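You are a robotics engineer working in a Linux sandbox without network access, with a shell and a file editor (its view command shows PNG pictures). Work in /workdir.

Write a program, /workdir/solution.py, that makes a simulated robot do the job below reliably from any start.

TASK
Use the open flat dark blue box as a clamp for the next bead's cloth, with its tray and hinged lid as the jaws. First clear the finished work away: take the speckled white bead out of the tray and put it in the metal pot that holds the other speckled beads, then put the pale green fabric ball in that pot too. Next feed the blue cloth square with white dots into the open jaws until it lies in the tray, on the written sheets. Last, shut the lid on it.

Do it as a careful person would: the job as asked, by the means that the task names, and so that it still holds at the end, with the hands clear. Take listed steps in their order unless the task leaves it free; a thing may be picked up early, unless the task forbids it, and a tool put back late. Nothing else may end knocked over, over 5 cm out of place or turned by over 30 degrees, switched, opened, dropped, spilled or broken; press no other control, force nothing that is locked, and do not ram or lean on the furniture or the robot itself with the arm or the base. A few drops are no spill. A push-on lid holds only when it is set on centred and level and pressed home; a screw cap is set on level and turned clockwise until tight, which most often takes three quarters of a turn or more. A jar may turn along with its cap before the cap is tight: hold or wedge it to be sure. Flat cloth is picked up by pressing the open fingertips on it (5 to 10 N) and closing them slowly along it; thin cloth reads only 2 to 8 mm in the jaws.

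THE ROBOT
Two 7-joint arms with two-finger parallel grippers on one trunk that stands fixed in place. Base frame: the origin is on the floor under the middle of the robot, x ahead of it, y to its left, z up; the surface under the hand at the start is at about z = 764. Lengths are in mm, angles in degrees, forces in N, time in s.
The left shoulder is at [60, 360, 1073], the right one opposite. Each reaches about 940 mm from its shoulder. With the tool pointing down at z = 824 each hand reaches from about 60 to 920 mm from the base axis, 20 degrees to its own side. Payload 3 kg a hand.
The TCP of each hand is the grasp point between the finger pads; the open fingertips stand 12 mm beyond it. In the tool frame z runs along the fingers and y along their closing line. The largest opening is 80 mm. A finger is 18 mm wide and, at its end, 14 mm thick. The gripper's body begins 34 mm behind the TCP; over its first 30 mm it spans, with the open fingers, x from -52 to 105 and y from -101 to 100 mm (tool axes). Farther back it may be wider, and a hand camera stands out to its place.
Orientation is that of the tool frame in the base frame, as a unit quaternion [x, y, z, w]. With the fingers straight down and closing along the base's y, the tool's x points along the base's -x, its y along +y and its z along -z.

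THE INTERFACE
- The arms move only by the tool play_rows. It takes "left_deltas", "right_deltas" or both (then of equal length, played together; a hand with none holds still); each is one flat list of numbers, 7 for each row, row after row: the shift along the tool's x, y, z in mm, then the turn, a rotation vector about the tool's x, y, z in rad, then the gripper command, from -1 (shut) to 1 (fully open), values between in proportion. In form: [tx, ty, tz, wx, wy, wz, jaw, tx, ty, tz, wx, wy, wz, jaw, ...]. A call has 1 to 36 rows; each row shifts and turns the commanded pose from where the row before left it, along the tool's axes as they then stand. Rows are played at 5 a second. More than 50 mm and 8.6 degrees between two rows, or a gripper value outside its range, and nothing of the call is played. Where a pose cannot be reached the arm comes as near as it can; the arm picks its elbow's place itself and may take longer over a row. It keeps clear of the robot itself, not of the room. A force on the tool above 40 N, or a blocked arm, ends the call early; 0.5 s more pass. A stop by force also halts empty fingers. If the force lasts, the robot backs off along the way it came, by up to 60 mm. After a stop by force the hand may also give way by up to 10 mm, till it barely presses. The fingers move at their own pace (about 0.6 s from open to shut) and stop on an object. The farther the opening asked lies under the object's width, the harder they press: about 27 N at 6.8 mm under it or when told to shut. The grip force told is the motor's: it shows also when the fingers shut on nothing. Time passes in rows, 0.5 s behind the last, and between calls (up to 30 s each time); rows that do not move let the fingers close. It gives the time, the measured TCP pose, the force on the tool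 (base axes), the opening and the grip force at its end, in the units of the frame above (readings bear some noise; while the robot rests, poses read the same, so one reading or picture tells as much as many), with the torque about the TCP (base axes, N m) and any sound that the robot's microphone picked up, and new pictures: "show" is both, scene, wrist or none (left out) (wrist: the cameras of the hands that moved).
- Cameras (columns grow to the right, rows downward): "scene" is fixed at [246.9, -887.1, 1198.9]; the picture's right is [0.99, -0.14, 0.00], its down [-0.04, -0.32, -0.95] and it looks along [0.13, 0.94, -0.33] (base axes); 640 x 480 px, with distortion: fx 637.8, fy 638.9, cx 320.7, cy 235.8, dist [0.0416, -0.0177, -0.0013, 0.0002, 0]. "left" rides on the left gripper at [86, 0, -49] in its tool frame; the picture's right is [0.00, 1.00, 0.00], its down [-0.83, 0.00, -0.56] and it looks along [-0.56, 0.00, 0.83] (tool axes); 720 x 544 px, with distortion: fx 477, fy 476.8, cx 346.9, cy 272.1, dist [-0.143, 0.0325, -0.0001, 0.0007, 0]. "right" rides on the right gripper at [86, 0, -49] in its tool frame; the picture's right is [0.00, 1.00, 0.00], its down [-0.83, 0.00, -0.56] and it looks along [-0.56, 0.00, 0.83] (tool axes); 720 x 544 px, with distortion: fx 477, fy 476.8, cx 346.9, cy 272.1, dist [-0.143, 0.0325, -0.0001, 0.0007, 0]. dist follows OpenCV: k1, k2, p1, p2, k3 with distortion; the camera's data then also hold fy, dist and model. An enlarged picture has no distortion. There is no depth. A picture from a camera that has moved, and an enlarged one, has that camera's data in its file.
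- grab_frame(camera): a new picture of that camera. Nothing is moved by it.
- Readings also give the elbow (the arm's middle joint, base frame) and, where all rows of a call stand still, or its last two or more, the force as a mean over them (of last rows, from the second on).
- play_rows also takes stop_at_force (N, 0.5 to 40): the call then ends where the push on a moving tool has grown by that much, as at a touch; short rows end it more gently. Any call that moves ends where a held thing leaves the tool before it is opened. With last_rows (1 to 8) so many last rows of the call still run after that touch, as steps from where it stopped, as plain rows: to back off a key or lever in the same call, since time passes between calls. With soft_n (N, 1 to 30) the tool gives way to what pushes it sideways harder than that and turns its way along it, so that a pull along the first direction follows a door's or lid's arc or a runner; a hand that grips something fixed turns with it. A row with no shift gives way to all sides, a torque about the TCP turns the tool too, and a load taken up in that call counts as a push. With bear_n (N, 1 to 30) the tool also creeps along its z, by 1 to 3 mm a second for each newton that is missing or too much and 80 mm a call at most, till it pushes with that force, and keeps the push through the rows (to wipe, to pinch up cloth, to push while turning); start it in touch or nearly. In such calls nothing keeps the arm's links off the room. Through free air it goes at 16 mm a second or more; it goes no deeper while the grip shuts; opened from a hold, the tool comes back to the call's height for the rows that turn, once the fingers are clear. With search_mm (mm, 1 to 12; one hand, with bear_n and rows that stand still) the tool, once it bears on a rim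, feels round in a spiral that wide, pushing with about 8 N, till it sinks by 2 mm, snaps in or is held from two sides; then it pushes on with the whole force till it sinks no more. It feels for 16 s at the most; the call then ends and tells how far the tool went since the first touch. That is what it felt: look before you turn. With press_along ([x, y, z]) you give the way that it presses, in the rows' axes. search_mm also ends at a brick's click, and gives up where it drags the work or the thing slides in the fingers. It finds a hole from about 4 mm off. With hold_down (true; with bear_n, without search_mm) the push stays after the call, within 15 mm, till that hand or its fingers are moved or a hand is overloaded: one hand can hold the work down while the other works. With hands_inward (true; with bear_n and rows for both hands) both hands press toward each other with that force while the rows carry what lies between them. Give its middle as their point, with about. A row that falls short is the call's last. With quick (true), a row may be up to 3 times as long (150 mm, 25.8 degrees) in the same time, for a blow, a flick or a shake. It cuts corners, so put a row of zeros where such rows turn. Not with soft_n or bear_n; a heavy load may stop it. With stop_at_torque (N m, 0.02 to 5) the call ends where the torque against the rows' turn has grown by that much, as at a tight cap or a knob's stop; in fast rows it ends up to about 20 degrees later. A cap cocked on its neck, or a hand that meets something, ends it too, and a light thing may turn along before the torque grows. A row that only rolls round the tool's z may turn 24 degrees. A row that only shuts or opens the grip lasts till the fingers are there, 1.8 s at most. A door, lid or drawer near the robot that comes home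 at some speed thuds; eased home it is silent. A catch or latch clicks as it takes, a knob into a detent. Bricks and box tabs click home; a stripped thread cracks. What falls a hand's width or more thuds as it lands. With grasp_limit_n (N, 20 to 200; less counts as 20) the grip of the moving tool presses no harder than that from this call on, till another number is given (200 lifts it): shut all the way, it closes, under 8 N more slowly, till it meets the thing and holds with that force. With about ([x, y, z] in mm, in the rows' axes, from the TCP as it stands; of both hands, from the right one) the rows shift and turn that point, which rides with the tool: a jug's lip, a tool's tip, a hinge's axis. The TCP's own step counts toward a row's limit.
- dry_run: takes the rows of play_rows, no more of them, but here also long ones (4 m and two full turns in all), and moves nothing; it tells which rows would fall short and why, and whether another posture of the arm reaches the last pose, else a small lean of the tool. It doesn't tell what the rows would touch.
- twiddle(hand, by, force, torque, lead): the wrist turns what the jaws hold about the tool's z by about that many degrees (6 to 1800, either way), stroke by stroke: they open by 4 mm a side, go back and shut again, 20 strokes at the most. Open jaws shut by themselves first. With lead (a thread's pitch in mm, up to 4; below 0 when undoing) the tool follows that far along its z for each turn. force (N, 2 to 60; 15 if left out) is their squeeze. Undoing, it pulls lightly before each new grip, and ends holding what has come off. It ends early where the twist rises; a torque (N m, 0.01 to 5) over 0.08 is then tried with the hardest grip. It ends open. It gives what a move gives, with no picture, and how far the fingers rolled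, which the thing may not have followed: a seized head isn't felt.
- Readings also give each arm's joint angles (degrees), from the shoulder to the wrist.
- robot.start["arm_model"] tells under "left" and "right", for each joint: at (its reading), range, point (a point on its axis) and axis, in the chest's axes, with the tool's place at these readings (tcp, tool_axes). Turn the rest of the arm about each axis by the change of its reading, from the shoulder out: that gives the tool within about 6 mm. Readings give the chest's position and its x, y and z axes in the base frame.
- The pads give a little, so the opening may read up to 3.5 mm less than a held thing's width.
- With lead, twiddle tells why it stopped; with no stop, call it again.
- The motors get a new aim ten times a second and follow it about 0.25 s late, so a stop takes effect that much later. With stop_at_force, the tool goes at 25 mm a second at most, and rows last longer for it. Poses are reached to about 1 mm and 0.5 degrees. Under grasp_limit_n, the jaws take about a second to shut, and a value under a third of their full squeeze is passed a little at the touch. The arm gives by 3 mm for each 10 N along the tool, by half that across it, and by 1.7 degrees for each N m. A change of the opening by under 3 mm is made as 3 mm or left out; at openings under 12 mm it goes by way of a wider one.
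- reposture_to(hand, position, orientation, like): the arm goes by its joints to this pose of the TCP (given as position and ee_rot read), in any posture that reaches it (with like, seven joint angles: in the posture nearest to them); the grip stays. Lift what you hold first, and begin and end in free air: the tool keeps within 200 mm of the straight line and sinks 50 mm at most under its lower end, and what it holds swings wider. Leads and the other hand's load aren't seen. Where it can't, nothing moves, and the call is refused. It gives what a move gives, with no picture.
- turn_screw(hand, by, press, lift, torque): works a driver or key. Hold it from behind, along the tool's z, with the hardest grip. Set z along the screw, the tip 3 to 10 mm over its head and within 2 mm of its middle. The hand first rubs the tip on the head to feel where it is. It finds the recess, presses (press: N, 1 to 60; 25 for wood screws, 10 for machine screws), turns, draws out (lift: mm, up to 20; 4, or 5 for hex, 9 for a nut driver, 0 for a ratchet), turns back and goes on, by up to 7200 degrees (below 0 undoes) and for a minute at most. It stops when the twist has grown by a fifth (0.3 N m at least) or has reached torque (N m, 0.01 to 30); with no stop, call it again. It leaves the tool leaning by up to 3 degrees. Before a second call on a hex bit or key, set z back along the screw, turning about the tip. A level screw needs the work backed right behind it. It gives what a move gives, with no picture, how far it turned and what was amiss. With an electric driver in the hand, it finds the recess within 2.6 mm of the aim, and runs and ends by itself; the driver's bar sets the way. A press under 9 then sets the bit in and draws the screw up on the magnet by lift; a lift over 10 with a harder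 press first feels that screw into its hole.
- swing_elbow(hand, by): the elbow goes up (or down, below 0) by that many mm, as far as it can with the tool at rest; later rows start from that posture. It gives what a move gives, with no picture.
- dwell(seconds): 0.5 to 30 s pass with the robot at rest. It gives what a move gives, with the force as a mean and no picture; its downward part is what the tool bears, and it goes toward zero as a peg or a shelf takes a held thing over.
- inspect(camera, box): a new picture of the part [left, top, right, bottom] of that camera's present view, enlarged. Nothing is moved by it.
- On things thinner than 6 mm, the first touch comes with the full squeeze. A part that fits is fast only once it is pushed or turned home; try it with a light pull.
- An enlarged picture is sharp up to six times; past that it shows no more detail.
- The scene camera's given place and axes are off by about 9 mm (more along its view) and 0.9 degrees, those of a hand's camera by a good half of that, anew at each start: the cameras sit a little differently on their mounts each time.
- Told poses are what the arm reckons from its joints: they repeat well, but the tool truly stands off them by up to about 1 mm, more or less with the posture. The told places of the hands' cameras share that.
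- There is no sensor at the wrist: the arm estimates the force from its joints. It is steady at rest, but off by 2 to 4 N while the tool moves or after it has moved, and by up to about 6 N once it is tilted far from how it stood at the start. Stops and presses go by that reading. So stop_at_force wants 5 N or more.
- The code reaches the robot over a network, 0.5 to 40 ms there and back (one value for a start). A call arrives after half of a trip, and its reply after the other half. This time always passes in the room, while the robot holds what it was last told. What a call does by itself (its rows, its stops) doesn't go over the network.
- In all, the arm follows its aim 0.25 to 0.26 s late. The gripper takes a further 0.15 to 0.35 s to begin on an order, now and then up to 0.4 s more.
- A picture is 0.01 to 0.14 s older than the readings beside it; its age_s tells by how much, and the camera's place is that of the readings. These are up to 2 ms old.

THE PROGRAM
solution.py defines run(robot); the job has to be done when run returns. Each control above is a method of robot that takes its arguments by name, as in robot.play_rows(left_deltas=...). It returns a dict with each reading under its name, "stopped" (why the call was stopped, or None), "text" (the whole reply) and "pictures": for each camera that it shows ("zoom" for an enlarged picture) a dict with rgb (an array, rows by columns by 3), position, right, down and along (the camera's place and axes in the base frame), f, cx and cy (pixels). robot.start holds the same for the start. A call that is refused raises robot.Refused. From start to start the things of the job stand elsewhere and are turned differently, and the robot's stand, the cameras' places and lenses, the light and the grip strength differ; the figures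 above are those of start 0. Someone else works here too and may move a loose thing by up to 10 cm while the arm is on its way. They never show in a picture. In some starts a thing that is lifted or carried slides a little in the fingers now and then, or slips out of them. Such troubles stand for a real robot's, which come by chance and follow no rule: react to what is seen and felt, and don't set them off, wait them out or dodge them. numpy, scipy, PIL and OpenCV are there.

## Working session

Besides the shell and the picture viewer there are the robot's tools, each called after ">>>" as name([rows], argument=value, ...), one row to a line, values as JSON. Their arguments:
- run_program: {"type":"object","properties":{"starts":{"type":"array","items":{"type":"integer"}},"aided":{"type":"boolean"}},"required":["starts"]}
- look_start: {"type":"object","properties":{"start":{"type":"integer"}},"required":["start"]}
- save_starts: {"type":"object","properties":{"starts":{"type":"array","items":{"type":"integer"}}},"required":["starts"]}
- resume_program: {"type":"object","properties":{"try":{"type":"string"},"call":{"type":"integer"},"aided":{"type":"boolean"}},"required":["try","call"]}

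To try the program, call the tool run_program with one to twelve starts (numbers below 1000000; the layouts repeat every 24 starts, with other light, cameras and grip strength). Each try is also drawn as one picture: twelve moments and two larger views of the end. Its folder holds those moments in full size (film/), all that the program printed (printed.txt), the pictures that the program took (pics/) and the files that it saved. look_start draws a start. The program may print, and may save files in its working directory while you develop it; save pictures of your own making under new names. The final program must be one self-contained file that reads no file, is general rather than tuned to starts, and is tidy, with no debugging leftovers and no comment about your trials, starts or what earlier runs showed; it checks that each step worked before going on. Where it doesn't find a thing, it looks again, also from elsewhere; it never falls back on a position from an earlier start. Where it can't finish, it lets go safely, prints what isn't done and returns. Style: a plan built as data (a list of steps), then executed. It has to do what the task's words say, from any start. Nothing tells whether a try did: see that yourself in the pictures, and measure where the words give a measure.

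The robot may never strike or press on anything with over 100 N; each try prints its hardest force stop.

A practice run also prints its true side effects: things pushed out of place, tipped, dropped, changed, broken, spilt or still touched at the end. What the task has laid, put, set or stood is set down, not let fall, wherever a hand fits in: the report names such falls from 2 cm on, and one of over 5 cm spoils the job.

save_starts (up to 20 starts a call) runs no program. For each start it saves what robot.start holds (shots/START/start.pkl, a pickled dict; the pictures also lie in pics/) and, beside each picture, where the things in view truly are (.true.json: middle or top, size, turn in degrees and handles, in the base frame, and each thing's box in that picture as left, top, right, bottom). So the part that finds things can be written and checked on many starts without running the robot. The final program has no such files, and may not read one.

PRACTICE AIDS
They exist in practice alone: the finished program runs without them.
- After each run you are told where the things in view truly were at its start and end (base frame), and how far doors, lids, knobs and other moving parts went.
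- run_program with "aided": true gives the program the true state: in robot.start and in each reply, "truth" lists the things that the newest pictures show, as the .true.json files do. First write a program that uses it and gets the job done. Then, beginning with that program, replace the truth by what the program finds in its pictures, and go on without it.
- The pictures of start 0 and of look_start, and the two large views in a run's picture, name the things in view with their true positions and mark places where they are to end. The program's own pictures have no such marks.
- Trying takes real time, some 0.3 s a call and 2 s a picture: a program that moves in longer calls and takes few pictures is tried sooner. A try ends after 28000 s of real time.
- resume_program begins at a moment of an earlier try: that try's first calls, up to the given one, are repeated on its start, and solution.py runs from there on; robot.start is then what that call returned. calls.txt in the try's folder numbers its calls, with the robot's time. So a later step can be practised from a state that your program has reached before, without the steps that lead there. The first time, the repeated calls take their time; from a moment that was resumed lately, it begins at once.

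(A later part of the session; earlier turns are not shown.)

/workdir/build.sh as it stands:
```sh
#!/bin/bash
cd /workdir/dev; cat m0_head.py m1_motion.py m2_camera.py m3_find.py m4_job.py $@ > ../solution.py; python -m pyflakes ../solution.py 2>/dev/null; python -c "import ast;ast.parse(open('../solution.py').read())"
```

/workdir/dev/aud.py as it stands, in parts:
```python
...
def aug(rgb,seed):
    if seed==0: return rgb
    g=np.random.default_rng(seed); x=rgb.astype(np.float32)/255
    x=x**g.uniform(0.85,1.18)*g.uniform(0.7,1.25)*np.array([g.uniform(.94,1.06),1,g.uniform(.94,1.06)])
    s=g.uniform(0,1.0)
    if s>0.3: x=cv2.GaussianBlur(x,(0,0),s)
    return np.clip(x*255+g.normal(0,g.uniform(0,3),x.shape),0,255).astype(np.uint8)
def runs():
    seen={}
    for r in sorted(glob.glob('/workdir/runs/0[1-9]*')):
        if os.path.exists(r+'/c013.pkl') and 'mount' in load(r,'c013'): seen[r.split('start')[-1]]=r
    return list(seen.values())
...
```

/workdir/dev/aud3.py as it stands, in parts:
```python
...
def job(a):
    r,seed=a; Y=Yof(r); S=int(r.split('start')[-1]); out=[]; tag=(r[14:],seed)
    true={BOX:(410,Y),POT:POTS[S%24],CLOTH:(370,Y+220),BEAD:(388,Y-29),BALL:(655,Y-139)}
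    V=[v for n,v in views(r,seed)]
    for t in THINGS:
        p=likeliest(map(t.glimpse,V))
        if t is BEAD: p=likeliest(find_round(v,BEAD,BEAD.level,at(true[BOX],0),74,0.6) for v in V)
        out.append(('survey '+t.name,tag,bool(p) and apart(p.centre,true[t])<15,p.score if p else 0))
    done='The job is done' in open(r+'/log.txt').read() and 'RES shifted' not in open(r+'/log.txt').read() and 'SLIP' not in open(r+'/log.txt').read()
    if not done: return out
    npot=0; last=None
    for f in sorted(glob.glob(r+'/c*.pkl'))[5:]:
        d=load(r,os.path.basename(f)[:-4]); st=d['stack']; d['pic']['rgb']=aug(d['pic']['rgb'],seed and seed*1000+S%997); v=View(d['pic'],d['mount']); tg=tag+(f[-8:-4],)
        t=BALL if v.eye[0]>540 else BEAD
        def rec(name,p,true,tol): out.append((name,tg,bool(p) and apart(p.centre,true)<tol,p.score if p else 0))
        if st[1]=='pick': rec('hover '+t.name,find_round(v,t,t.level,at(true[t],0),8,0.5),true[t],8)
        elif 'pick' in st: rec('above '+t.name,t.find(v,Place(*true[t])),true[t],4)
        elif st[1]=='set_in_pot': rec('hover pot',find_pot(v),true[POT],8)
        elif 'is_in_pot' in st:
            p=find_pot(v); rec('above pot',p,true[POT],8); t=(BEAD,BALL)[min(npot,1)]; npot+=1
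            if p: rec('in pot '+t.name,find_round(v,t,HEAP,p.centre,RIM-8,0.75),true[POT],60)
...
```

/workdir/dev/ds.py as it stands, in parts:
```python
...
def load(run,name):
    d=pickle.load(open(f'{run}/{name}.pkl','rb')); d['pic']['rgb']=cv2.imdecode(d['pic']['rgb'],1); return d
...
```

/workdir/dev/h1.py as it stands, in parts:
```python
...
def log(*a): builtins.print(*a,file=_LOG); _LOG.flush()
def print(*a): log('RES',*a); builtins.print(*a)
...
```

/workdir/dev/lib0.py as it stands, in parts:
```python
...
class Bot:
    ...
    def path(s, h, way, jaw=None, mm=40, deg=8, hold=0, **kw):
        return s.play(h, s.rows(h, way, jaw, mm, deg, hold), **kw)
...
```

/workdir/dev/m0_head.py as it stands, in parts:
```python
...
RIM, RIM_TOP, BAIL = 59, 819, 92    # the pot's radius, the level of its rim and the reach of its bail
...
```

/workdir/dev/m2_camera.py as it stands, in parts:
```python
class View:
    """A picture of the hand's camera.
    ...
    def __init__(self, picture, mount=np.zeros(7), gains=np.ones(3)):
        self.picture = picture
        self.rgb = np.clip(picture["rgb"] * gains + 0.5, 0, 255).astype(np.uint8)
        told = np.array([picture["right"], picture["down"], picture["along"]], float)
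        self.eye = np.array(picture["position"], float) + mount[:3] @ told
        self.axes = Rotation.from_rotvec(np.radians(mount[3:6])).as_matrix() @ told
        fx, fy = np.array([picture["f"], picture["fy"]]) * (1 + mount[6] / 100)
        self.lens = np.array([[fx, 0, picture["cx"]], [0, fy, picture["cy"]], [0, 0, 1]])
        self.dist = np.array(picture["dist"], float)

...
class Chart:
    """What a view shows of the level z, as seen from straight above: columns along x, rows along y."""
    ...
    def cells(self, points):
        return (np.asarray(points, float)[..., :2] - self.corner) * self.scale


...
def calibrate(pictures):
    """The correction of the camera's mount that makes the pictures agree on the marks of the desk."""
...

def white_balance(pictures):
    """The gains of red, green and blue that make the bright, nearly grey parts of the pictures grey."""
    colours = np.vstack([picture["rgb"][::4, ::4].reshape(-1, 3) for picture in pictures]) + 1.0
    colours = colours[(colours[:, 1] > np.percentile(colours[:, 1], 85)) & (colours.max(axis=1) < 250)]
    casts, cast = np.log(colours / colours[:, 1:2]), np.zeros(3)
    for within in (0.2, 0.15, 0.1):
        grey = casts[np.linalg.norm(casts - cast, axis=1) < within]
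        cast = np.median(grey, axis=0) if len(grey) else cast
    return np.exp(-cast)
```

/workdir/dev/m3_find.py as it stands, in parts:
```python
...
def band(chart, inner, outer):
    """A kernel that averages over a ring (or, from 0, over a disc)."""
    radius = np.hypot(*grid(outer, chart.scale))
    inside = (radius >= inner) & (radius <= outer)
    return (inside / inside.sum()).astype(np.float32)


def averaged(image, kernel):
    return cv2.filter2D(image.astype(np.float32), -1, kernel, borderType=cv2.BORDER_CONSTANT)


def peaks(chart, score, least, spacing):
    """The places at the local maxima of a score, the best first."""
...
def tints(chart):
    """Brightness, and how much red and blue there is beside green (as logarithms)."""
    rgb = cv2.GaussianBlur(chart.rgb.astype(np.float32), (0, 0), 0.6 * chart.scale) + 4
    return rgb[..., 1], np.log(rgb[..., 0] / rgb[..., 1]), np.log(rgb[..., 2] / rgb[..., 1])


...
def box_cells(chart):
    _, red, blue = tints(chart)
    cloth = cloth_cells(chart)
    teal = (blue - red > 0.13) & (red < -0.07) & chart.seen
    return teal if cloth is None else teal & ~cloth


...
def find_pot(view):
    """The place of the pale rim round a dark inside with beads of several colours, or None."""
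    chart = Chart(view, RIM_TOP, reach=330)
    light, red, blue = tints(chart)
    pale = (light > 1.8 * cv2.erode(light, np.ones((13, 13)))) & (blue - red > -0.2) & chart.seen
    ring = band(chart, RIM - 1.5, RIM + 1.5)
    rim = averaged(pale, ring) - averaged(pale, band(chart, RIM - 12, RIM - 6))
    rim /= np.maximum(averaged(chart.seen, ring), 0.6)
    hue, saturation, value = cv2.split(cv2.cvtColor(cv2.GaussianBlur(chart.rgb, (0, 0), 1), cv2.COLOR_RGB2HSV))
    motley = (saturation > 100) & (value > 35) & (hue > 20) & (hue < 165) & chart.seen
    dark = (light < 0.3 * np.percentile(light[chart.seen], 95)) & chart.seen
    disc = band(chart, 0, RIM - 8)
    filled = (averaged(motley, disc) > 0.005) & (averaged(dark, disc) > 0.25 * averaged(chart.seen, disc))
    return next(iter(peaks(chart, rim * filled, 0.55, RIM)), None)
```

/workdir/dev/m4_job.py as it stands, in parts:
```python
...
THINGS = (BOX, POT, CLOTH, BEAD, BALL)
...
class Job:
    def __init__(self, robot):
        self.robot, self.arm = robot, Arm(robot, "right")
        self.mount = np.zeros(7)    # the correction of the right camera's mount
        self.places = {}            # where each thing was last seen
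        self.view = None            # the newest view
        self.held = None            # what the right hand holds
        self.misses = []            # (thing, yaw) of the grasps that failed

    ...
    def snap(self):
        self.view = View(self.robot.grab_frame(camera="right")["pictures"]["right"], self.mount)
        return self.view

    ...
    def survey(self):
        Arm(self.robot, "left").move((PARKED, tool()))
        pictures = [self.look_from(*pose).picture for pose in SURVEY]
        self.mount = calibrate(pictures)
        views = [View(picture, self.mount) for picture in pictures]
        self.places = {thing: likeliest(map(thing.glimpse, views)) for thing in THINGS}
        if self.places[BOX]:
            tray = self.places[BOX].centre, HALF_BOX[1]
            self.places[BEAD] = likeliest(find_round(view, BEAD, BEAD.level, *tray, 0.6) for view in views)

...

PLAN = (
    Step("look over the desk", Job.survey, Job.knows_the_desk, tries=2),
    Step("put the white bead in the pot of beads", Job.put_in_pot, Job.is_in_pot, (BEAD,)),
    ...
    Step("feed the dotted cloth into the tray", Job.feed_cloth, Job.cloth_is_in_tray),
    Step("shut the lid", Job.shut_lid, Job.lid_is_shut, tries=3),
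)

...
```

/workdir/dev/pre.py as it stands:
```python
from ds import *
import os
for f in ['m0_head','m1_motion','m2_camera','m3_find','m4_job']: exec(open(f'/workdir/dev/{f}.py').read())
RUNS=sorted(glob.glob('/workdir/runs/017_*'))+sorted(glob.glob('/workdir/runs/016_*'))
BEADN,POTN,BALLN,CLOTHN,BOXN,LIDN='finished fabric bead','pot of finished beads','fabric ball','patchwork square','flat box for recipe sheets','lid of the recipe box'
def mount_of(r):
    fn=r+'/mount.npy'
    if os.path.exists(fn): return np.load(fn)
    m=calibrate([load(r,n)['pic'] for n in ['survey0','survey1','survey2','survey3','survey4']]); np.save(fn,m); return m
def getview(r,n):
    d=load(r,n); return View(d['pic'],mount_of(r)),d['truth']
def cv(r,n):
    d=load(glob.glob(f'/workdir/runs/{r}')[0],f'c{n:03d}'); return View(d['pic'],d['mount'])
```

```bash
cd /workdir/dev && python - <<'EOF'
s=open('m2_camera.py').read()
s=s[:s.index("def white_balance")]+'''def white_balance(pictures):
    """The gains of red, green and blue that make the brightest, nearly grey parts of the pictures grey."""
    colours = np.vstack([picture["rgb"][::4, ::4].reshape(-1, 3) for picture in pictures]) + 1.0
    colours = colours[colours.max(axis=1) < 250]
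    colours = colours[colours.min(axis=1) >= np.percentile(colours.min(axis=1), 95)]
    casts, cast = np.log(colours / colours[:, 1:2]), np.zeros(3)
    for within in (0.2, 0.15):
        grey = casts[np.linalg.norm(casts - cast, axis=1) < within]
        cast = np.median(grey, axis=0) if len(grey) else cast
    return np.exp(-cast)
'''
s=s.replace('''        self.picture = picture
        self.rgb = np.clip(picture["rgb"] * gains + 0.5, 0, 255).astype(np.uint8)
''','''        self.picture, raw = picture, picture["rgb"]
        self.rgb = np.where(raw < 253, np.minimum(raw * gains + 0.5, 255), raw).astype(np.uint8)
''')
open('m2_camera.py','w').write(s)
s=open('m3_find.py').read()
s=s.replace("teal = (blue - red > 0.13) & (red < -0.07) & chart.seen","teal = (blue - red > 0.18) & (red < -0.09) & chart.seen")
s=s.replace('''    pale = (light > 1.8 * cv2.erode(light, np.ones((13, 13)))) & (blue - red > -0.2) & chart.seen
''','''    dark = (light < 0.3 * np.percentile(view.rgb[..., 1], 95)) & chart.seen
    pale = (light > 1.8 * cv2.erode(light, np.ones((13, 13)))) & (blue - red > -0.2) & chart.seen & ~dark
''')
s=s.replace('''    dark = (light < 0.3 * np.percentile(light[chart.seen], 95)) & chart.seen
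''','')
open('m3_find.py','w').write(s)
s=open('m4_job.py').read()
s=s.replace('''        self.mount = np.zeros(7)    # the correction of the right camera's mount
''','''        self.mount = np.zeros(7)    # the correction of the right camera's mount
        self.gains = np.ones(3)     # and of its colours
''')
s=s.replace('["pictures"]["right"], self.mount)','["pictures"]["right"], self.mount, self.gains)')
s=s.replace('''        self.mount = calibrate(pictures)
        views = [View(picture, self.mount) for picture in pictures]''','''        self.mount, self.gains = calibrate(pictures), white_balance(pictures)
        views = [View(picture, self.mount, self.gains) for picture in pictures]''')
open('m4_job.py','w').write(s)
s=open('aud3.py').read()
s=s.replace("V=[v for n,v in views(r,seed)]","V=[v for n,v in views(r,seed)]; G=white_balance([v.picture for v in V]); V=[View(v.picture,load(r,'c013')['mount'],G) for v in V]")
s=s.replace("v=View(d['pic'],d['mount']); tg","v=View(d['pic'],d['mount'],G); tg")
open('aud3.py','w').write(s)
EOF
python aud3.py 2>/dev/null
```

```text
survey open box 81 min real 0.83 p5 aug 0.82 FAIL [] 0
survey pot of beads 81 min real 0.99 p5 aug 1.00 FAIL [] 0
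survey dotted cloth 81 min real 0.02 p5 aug 0.02 FAIL [] 0
survey white bead 81 min real 0.54 p5 aug 0.55 FAIL [] 0
survey green ball 81 min real 0.49 p5 aug 0.47 FAIL [] 0
above white bead 60 min real 0.50 p5 aug 0.52 FAIL [] 0
hover white bead 60 min real 0.48 p5 aug 0.51 FAIL [] 0
hover pot 120 min real 0.73 p5 aug 0.82 FAIL [] 0
above pot 120 min real 0.00 p5 aug 1.00 FAIL [(('031_start360005', 3, 'c041'), 0), (('031_start480006', 0, 'c041'), 0)] 2
in pot white bead 60 min real 0.47 p5 aug 0.60 FAIL [] 0
above green ball 60 min real 0.60 p5 aug 0.58 FAIL [] 0
hover green ball 60 min real 0.41 p5 aug 0.41 FAIL [] 0
in pot green ball 58 min real 0.69 p5 aug 0.62 FAIL [] 0
above box 138 min real 0.90 p5 aug 0.90 FAIL [] 0
above box, cloth in 60 min real 0.91 p5 aug 0.91 FAIL [] 0
cloth in tray 60 min real 0.00 p5 aug 0.00 FAIL [] 0
lid shut 60 min real 1.00 p5 aug 1.00 FAIL [] 0
hover box 39 min real 0.80 p5 aug 0.78 FAIL [] 0
hover cloth 45 min real 0.00 p5 aug 0.00 FAIL [] 0
```

```bash
cd /workdir/dev && cat > t.py <<'EOF'
from aud import *
def stats(view):
    chart = Chart(view, RIM_TOP, reach=330)
    light, red, blue = tints(chart)
    dark = (light < 0.3 * np.percentile(view.rgb[..., 1], 95)) & chart.seen
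    pale = (light > 1.8 * cv2.erode(light, np.ones((13, 13)))) & (blue - red > -0.2) & chart.seen & ~dark
    ring = band(chart, RIM - 1.5, RIM + 1.5)
    rim = averaged(pale, ring) - averaged(pale, band(chart, RIM - 12, RIM - 6))
    rim /= np.maximum(averaged(chart.seen, ring), 0.6)
    hue, sat, val = cv2.split(cv2.cvtColor(cv2.GaussianBlur(chart.rgb, (0, 0), 1), cv2.COLOR_RGB2HSV)); disc=band(chart,0,RIM-8)
    M=[averaged((sat>s)&(val>v)&(hue>20)&(hue<165)&chart.seen,disc) for s,v in ((100,35),(70,35),(100,22),(70,22),(50,50))]
    D=averaged(dark,disc)/np.maximum(averaged(chart.seen,disc),1e-3)
    for p in peaks(chart,rim,0.5,RIM):
        x,y=np.round(chart.cells(p.centre)).astype(int); yield (p.centre[0]<450 and p.centre[1]<-50,p.score,D[y,x],*[100*m[y,x] for m in M])
def job(a):
    r,seed=a; S=int(r.split('start')[-1]); V=[v for n,v in views(r,seed)]; G=white_balance([v.picture for v in V]); out=[]
    for f in sorted(glob.glob(r+'/c0[0-4]*.pkl')):
        d=load(r,os.path.basename(f)[:-4]); st=d['stack']; n=int(f[-7:-4])
        if n in (5,7,9) or st[1]=='set_in_pot' or 'is_in_pot' in st or ('pick' in st and d['pic']['position'][0]>520):
            d['pic']['rgb']=aug(d['pic']['rgb'],seed and seed*1000+S%997)
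            out+=[o for o in stats(View(d['pic'],load(r,'c013')['mount'],G)) if not(o[0] and n<12)]
    return out
with Pool(2) as P: A=np.array(sum(P.map(job,[(r,s) for r in runs() for s in (0,3)]),[]))
np.set_printoptions(precision=2)
T=A[A[:,0]>0]; F=A[(A[:,0]==0)&(A[:,2]>0.25)]; print(len(T),len(F),(A[:,0]==0).sum())
print(np.percentile(T,[0,2,50],axis=0)); print(np.percentile(F,[50,98,100],axis=0))
EOF
python t.py
```

```text
214 114 149
[[1.   0.73 0.69 0.43 2.25 1.93 3.22 1.19]
 [1.   0.76 0.72 1.47 2.96 2.77 3.63 2.08]
 [1.   1.   0.84 4.23 6.55 5.76 8.01 5.32]]
[[ 0.    0.77  1.   -0.   -0.   -0.   -0.   -0.  ]
 [ 0.    0.93  1.    0.    0.    0.01  0.01  0.  ]
 [ 0.    0.99  1.    0.    0.    0.02  0.04  0.  ]]
```

```bash
cd /workdir/dev && sed -i 's/motley = (saturation > 100) & (value > 35)/motley = (saturation > 70) \& (value > 24)/; s/averaged(motley, disc) > 0.005/averaged(motley, disc) > 0.008/' m3_find.py && cd .. && ./build.sh && awk 'length>120{print FILENAME": "FNR": "length}' solution.py; wc -l solution.py; sed -n '/^def find_pot/,/^    def obstacles/p' solution.py
```

```text
955 solution.py
def find_pot(view):
    """The place of the pale rim round a dark inside with beads of several colours, or None."""
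    chart = Chart(view, RIM_TOP, reach=330)
    light, red, blue = tints(chart)
    dark = (light < 0.3 * np.percentile(view.rgb[..., 1], 95)) & chart.seen
    pale = (light > 1.8 * cv2.erode(light, np.ones((13, 13)))) & (blue - red > -0.2) & chart.seen & ~dark
    ring = band(chart, RIM - 1.5, RIM + 1.5)
    rim = averaged(pale, ring) - averaged(pale, band(chart, RIM - 12, RIM - 6))
    rim /= np.maximum(averaged(chart.seen, ring), 0.6)
    hue, saturation, value = cv2.split(cv2.cvtColor(cv2.GaussianBlur(chart.rgb, (0, 0), 1), cv2.COLOR_RGB2HSV))
    motley = (saturation > 70) & (value > 24) & (hue > 20) & (hue < 165) & chart.seen
    disc = band(chart, 0, RIM - 8)
    filled = (averaged(motley, disc) > 0.008) & (averaged(dark, disc) > 0.25 * averaged(chart.seen, disc))
    return next(iter(peaks(chart, rim * filled, 0.55, RIM)), None)


@dataclass(frozen=True)
class Thing:
    name: str
    level: float                # the level of what is seen of it
    finder: Callable

    def glimpse(self, view):
        return self.finder(view)

    def find(self, view, expected):
        return self.finder(view)


@dataclass(frozen=True)
class RoundThing:
    name: str
    level: float                # the level of its middle
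    radius: float
    score: Callable
    least: float                # the score from which it counts as seen
    yaw: float                  # the hand's turn for the grasp where nothing is in the way
    carry: float                # the TCP's level at which it, and what hangs from it, clears the pot

    def glimpse(self, view):
        return find_round(view, self, self.level, strict=0.6)

    def find(self, view, expected):
        return find_round(view, self, self.level, expected.centre, 20, 0.8) or find_round(view, self, self.level)


BOX = Thing("open box", SHEETS, find_box)
POT = Thing("pot of beads", HEAP, find_pot)
CLOTH = Thing("dotted cloth", TABLE, find_cloth)
BEAD = RoundThing("white bead", 777, 13.2, bead_score, least=0.47, yaw=30, carry=865)
BALL = RoundThing("green ball", 781, 18, ball_score, least=0.38, yaw=90, carry=CRUISE)
THINGS = (BOX, POT, CLOTH, BEAD, BALL)

# Poses from which the hand's camera sees the whole desk: (TCP, yaw, tilt).
SURVEY = (((345, -280, 1080), 0, 22), ((540, -220, 1080), 45, 10), ((540, 20, 1080), 0, 5),
          ((470, 200, 1080), 90, 5), ((370, 90, 1070), 0, 22))
PARKED = np.array([350.0, 600, 1100])   # where the left hand waits


def ranked(places):
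    return sorted(filter(None, places), key=lambda place: -place.score)


def likeliest(places):
    return next(iter(ranked(places)), None)


def lid_edge(angle):
    """The middle of the lid's tab at that opening, in the box's frame."""
    return np.array([HALF_BOX[0], 0, WALL_TOP]) + turn([0, 1, 0], angle).apply([-LID, 0, 0])


def clearance(obstacles, point, rotation, opening):
    """The least distance between the points and the hand."""
    local = rotation.inv().apply(obstacles - point)
    fingers = ((-9, -opening / 2 - 14, -34), (9, opening / 2 + 14, TIP))
    return min(np.linalg.norm(np.maximum(low - local, local - high).clip(0), axis=1).min()
               for low, high in (*HAND, fingers))


class Job:
    def __init__(self, robot):
        self.robot, self.arm = robot, Arm(robot, "right")
        self.mount = np.zeros(7)    # the correction of the right camera's mount
        self.gains = np.ones(3)     # and of its colours
        self.places = {}            # where each thing was last seen
        self.view = None            # the newest view
        self.held = None            # what the right hand holds
        self.misses = []            # (thing, yaw) of the grasps that failed

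    # Looking.

    def snap(self):
        self.view = View(self.robot.grab_frame(camera="right")["pictures"]["right"], self.mount, self.gains)
        return self.view

    def look_from(self, point, yaw, tilt):
        self.arm.travel(*self.arm.leaned(point, tool(yaw, tilt)))
        return self.snap()

    def look_at(self, point):
        self.arm.travel(*self.arm.aimed(point), jaw=None if self.held else 80)
        return self.snap()

    def survey(self):
        Arm(self.robot, "left").move((PARKED, tool()))
        pictures = [self.look_from(*pose).picture for pose in SURVEY]
        self.mount, self.gains = calibrate(pictures), white_balance(pictures)
        views = [View(picture, self.mount, self.gains) for picture in pictures]
        self.places = {thing: likeliest(map(thing.glimpse, views)) for thing in THINGS}
        if self.places[BOX]:
            tray = self.places[BOX].centre, HALF_BOX[1]
            self.places[BEAD] = likeliest(find_round(view, BEAD, BEAD.level, *tray, 0.6) for view in views)

    def knows_the_desk(self):
        return all(self.places[thing] or self.find(thing) for thing in THINGS)

    def leads(self, thing):
        """Where the thing may be: where it was last seen, then where a look over the desk shows it."""
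        yield from ranked([self.places[thing]])
        yield from ranked([thing.glimpse(self.look_from(*pose)) for pose in SURVEY])

    def find(self, thing):
        """Finds the thing afresh from straight above."""
        for place in self.leads(thing):
            for _ in range(3):
                if not (place and self.arm.aimed(at(place.centre, thing.level))):
                    break
                aim, place = place, thing.find(self.look_at(at(place.centre, thing.level)), place)
                if place and apart(place.centre, aim.centre) < 25:
                    self.places[thing] = place
                    return place
        raise Trouble(f"the {thing.name} is nowhere to be seen")

    def obstacles(self):
```

```bash
cd /workdir/dev && python - <<'EOF'
s=open('m4_job.py').read()
s=s.replace('''        self.mount = np.zeros(7)    # the correction of the right camera's mount
        self.gains = np.ones(3)     # and of its colours
        self.places = {}            # where each thing was last seen
        self.view = None            # the newest view
        self.held = None            # what the right hand holds
        self.misses = []            # (thing, yaw) of the grasps that failed
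''','''        self.mount = np.zeros(7)                # the correction of the right camera's mount
        self.gains = np.ones(3)                 # and of its colours
        self.places = dict.fromkeys(THINGS)     # where each thing was last seen
        self.view = None                        # the newest view
        self.held = None                        # what the right hand holds
        self.misses = []                        # (thing, yaw) of the grasps that failed
''')
s=s.replace("PLAN = (\n","PLAN = [\n").replace("Job.lid_is_shut, tries=3),\n)","Job.lid_is_shut, tries=4),\n]")
s=s.replace('''class Thing:
    name: str''','''class Thing:
    """A thing of the job: glimpse seeks it in a view from afar, find makes sure of it from near by."""
    name: str''')
s=s.replace('''class RoundThing:
    name: str''','''class RoundThing:
    """A thing that is picked up as a ball."""
    name: str''')
open('m4_job.py','w').write(s)
EOF
cd .. && ./build.sh && tail -45 solution.py
```

```text
            self.arm.rise(CRUISE, step=20)


@dataclass(frozen=True)
class Step:
    words: str
    act: Callable
    check: Callable
    things: tuple = ()
    tries: int = 6


PLAN = [
    Step("look over the desk", Job.survey, Job.knows_the_desk, tries=2),
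    Step("put the white bead in the pot of beads", Job.put_in_pot, Job.is_in_pot, (BEAD,)),
    Step("put the green ball in the pot of beads", Job.put_in_pot, Job.is_in_pot, (BALL,)),
    Step("feed the dotted cloth into the tray", Job.feed_cloth, Job.cloth_is_in_tray),
    Step("shut the lid", Job.shut_lid, Job.lid_is_shut, tries=4),
]


def carry_out(job, step):
    """Tries the step till its check holds; tells whether it does."""
    troubles = (Trouble, job.robot.Refused)
    for _ in range(step.tries):
        try:
            try:
                step.act(job, *step.things)
            except troubles as trouble:
                print(f"{step.words}: {trouble}")
                job.recover()
            if job.held is None and step.check(job, *step.things):
                return True
        except troubles as trouble:
            print(f"{step.words}: {trouble}")
    return False


def run(robot):
    job = Job(robot)
    for number, step in enumerate(PLAN):
        if not carry_out(job, step):
            print("Not done:", "; ".join(left.words for left in PLAN[number:]))
            return job.let_go()
    print("The job is done.")
```

>>> run_program(starts=[720007,480006])

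```text
start 720007: the program ran to its end; ended at 138 s after 78 calls; force stops 0; side effects: none; picture: runs/032_start720007/film.png
truly, at the start (base frame, mm): finished fabric bead middle [388.0, 91.0, 777.0], turned -91.0 degrees; pot of finished beads middle [390.0, -101.0, 790.0], turned 58.0 degrees; fabric ball middle [655.0, -20.0, 781.0], turned -90.0 degrees; patchwork square middle [370.0, 340.0, 760.0], its own corners [[311.0, 391.0, 760.0], [319.0, 281.0, 760.0], [429.0, 289.0, 760.0], [421.0, 399.0, 760.0]], 100% lying open; flat box for recipe sheets middle [410.0, 120.0, 766.0], turned -90.0 degrees; lid of the recipe box middle [502.0, 120.0, 837.0], turned to 110.0 degrees (shut 0.0, open 110.0); bail of the pot of finished beads middle [416.0, -58.0, 822.0], turned to -0.0 degrees (shut 0.0, open 165.0); stray fabric scrap middle [634.0, -59.0, 766.0], its own corners [[628.0, -45.0, 766.0], [627.0, -67.0, 766.0], [639.0, -68.0, 766.0], [640.0, -57.0, 766.0]], 100% lying open; leather thimble middle [666.0, -75.0, 772.0], turned -82.0 degrees; fabric scrap middle [680.0, -126.0, 766.0], its own corners [[677.0, -121.0, 766.0], [675.0, -131.0, 766.0], [682.0, -134.0, 766.0], [685.0, -120.0, 767.0]], 100% lying open; fabric scrap middle [681.0, -119.0, 766.0], its own corners [[677.0, -118.0, 766.0], [677.0, -122.0, 766.0], [686.0, -120.0, 766.0], [682.0, -115.0, 766.0]], 100% lying open; fabric scrap middle [685.0, -131.0, 766.0], its own corners [[683.0, -127.0, 767.0], [681.0, -135.0, 766.0], [687.0, -136.0, 766.0], [689.0, -127.0, 766.0]], 100% lying open; fabric scrap middle [688.0, -114.0, 766.0], its own corners [[685.0, -110.0, 766.0], [685.0, -119.0, 766.0], [690.0, -118.0, 766.0], [692.0, -109.0, 766.0]], 100% lying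 open; sewing box lid middle [641.0, -331.0, 813.0], turned to -0.0 degrees (shut 0.0, open 93.0); fabric scrap middle [695.0, -124.0, 766.0], its own corners [[686.0, -119.0, 767.0], [684.0, -128.0, 766.0], [703.0, -129.0, 766.0], [709.0, -120.0, 766.0]], 100% lying open; fabric scrap middle [698.0, -136.0, 766.0], its own corners [[692.0, -131.0, 766.0], [699.0, -140.0, 766.0], [702.0, -141.0, 766.0], [700.0, -133.0, 766.0]], 100% lying open
truly, at the end (base frame, mm): finished fabric bead middle [372.0, -96.0, 789.0], turned 171.0 degrees; pot of finished beads middle [390.0, -101.0, 790.0], turned 58.0 degrees; fabric ball middle [402.0, -94.0, 802.0], turned -148.0 degrees; patchwork square middle [407.0, 120.0, 766.0], its own corners [[345.0, 161.0, 765.0], [378.0, 61.0, 765.0], [463.0, 85.0, 765.0], [452.0, 178.0, 765.0]], 88% lying open; flat box for recipe sheets middle [410.0, 120.0, 766.0], turned -89.0 degrees; lid of the recipe box middle [409.0, 120.0, 773.0], turned to -0.0 degrees (shut 0.0, open 110.0); recipe sheet middle [411.0, 121.0, 764.0], its own corners [[352.0, 185.0, 764.0], [355.0, 55.0, 764.0], [470.0, 58.0, 764.0], [467.0, 188.0, 764.0]], 100% lying open; recipe sheet middle [410.0, 120.0, 764.0], its own corners [[354.0, 186.0, 764.0], [352.0, 56.0, 764.0], [467.0, 55.0, 764.0], [469.0, 185.0, 764.0]], 100% lying open; bail of the pot of finished beads middle [416.0, -58.0, 822.0], turned to -0.0 degrees (shut 0.0, open 165.0); finished fabric bead middle [396.0, -73.0, 777.0], turned -42.0 degrees; finished fabric bead middle [417.0, -92.0, 777.0], turned -41.0 degrees; finished fabric bead middle [364.0, -77.0, 777.0], turned -54.0 degrees; finished fabric bead middle [393.0, -102.0, 777.0], turned -41.0 degrees; finished fabric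 bead middle [411.0, -120.0, 777.0], turned -42.0 degrees; finished fabric bead middle [356.0, -111.0, 777.0], turned -33.0 degrees; frosted craft mat middle [685.0, 50.0, 765.0], turned -90.0 degrees
truly, parts that move: lid of the recipe box turns from 0 (shut) to 110 (open) degrees: 110 at the start, -0 to 110 on the way, -0 at the end; bail of the pot of finished beads turns from 0 (shut) to 165 (open) degrees: -0 at the start, -0 to -0 on the way, -0 at the end; sewing box lid turns from 0 (shut) to 93 (open) degrees: -0 at the start, -0 to -0 on the way, -0 at the end; top drawer of the notions chest slides from 0 (shut) to 140 (open) mm: 0 at the start, 0 to 0 on the way, 0 at the end; bail of the small aluminium pot turns from 0 (shut) to 165 (open) degrees: -0 at the start, -0 to -0 on the way, -0 at the end
The job is done.

start 480006: the program ran to its end; ended at 134 s after 78 calls; force stops 0; side effects: none; picture: runs/032_start480006/film.png
truly, at the start (base frame, mm): finished fabric bead middle [388.0, 91.0, 777.0], turned -91.0 degrees; pot of finished beads middle [344.0, -88.0, 790.0], turned -162.0 degrees; fabric ball middle [655.0, -20.0, 781.0], turned -90.0 degrees; patchwork square middle [370.0, 340.0, 760.0], its own corners [[311.0, 391.0, 760.0], [319.0, 281.0, 760.0], [429.0, 289.0, 760.0], [421.0, 399.0, 760.0]], 100% lying open; flat box for recipe sheets middle [410.0, 120.0, 766.0], turned -90.0 degrees; lid of the recipe box middle [502.0, 120.0, 837.0], turned to 110.0 degrees (shut 0.0, open 110.0); bail of the small aluminium pot middle [775.0, -206.0, 828.0], turned to -0.0 degrees (shut 0.0, open 165.0); small aluminium pot middle [771.0, -155.0, 796.0], turned -85.0 degrees; sewing box lid middle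 [641.0, -331.0, 813.0], turned to -0.0 degrees (shut 0.0, open 93.0); thread cone middle [775.0, -157.0, 787.0], turned -135.0 degrees; fabric scrap middle [685.0, -131.0, 766.0], its own corners [[683.0, -127.0, 767.0], [681.0, -135.0, 766.0], [687.0, -136.0, 766.0], [689.0, -127.0, 766.0]], 100% lying open; fabric scrap middle [680.0, -126.0, 766.0], its own corners [[677.0, -121.0, 766.0], [675.0, -131.0, 766.0], [682.0, -134.0, 766.0], [685.0, -120.0, 767.0]], 100% lying open; fabric scrap middle [698.0, -136.0, 766.0], its own corners [[692.0, -131.0, 766.0], [699.0, -140.0, 766.0], [702.0, -141.0, 766.0], [700.0, -133.0, 766.0]], 100% lying open; fabric scrap middle [681.0, -119.0, 766.0], its own corners [[677.0, -118.0, 766.0], [677.0, -122.0, 766.0], [686.0, -120.0, 766.0], [682.0, -115.0, 766.0]], 100% lying open; fabric scrap middle [699.0, -131.0, 766.0], its own corners [[694.0, -128.0, 766.0], [694.0, -135.0, 766.0], [704.0, -135.0, 766.0], [705.0, -127.0, 766.0]], 100% lying open; fabric scrap middle [695.0, -124.0, 766.0], its own corners [[686.0, -119.0, 767.0], [684.0, -128.0, 766.0], [703.0, -129.0, 766.0], [709.0, -120.0, 766.0]], 100% lying open
truly, at the end (base frame, mm): finished fabric bead middle [324.0, -91.0, 790.0], turned -55.0 degrees; pot of finished beads middle [344.0, -88.0, 790.0], turned -162.0 degrees; fabric ball middle [360.0, -81.0, 799.0], turned -137.0 degrees; patchwork square middle [411.0, 120.0, 766.0], its own corners [[354.0, 170.0, 765.0], [374.0, 66.0, 765.0], [459.0, 78.0, 765.0], [464.0, 171.0, 765.0]], 89% lying open; flat box for recipe sheets middle [411.0, 120.0, 766.0], turned -90.0 degrees; lid of the recipe box middle [409.0, 120.0, 773.0], turned to -0.0 degrees (shut 0.0, open 110.0); recipe sheet middle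 [410.0, 120.0, 764.0], its own corners [[351.0, 184.0, 764.0], [354.0, 54.0, 764.0], [469.0, 56.0, 764.0], [466.0, 186.0, 764.0]], 100% lying open; recipe sheet middle [411.0, 120.0, 764.0], its own corners [[354.0, 186.0, 764.0], [352.0, 56.0, 764.0], [467.0, 54.0, 764.0], [469.0, 184.0, 764.0]], 100% lying open; finished fabric bead middle [370.0, -65.0, 776.0], turned 102.0 degrees; finished fabric bead middle [340.0, -60.0, 777.0], turned 98.0 degrees; finished fabric bead middle [345.0, -88.0, 777.0], turned 110.0 degrees; finished fabric bead middle [370.0, -99.0, 777.0], turned 98.0 degrees; finished fabric bead middle [313.0, -73.0, 777.0], turned 80.0 degrees; bail of the pot of finished beads middle [296.0, -103.0, 822.0], turned to -0.0 degrees (shut 0.0, open 165.0); frosted craft mat middle [685.0, 50.0, 765.0], turned -90.0 degrees; finished fabric bead middle [348.0, -116.0, 777.0], turned 98.0 degrees
truly, parts that move: lid of the recipe box turns from 0 (shut) to 110 (open) degrees: 110 at the start, -0 to 110 on the way, -0 at the end; bail of the small aluminium pot turns from 0 (shut) to 165 (open) degrees: -0 at the start, -0 to -0 on the way, -0 at the end; sewing box lid turns from 0 (shut) to 93 (open) degrees: -0 at the start, -0 to -0 on the way, -0 at the end; bail of the pot of finished beads turns from 0 (shut) to 165 (open) degrees: -0 at the start, -0 to -0 on the way, -0 at the end; top drawer of the notions chest slides from 0 (shut) to 140 (open) mm: 0 at the start, 0 to 0 on the way, 0 at the end
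The job is done.
```

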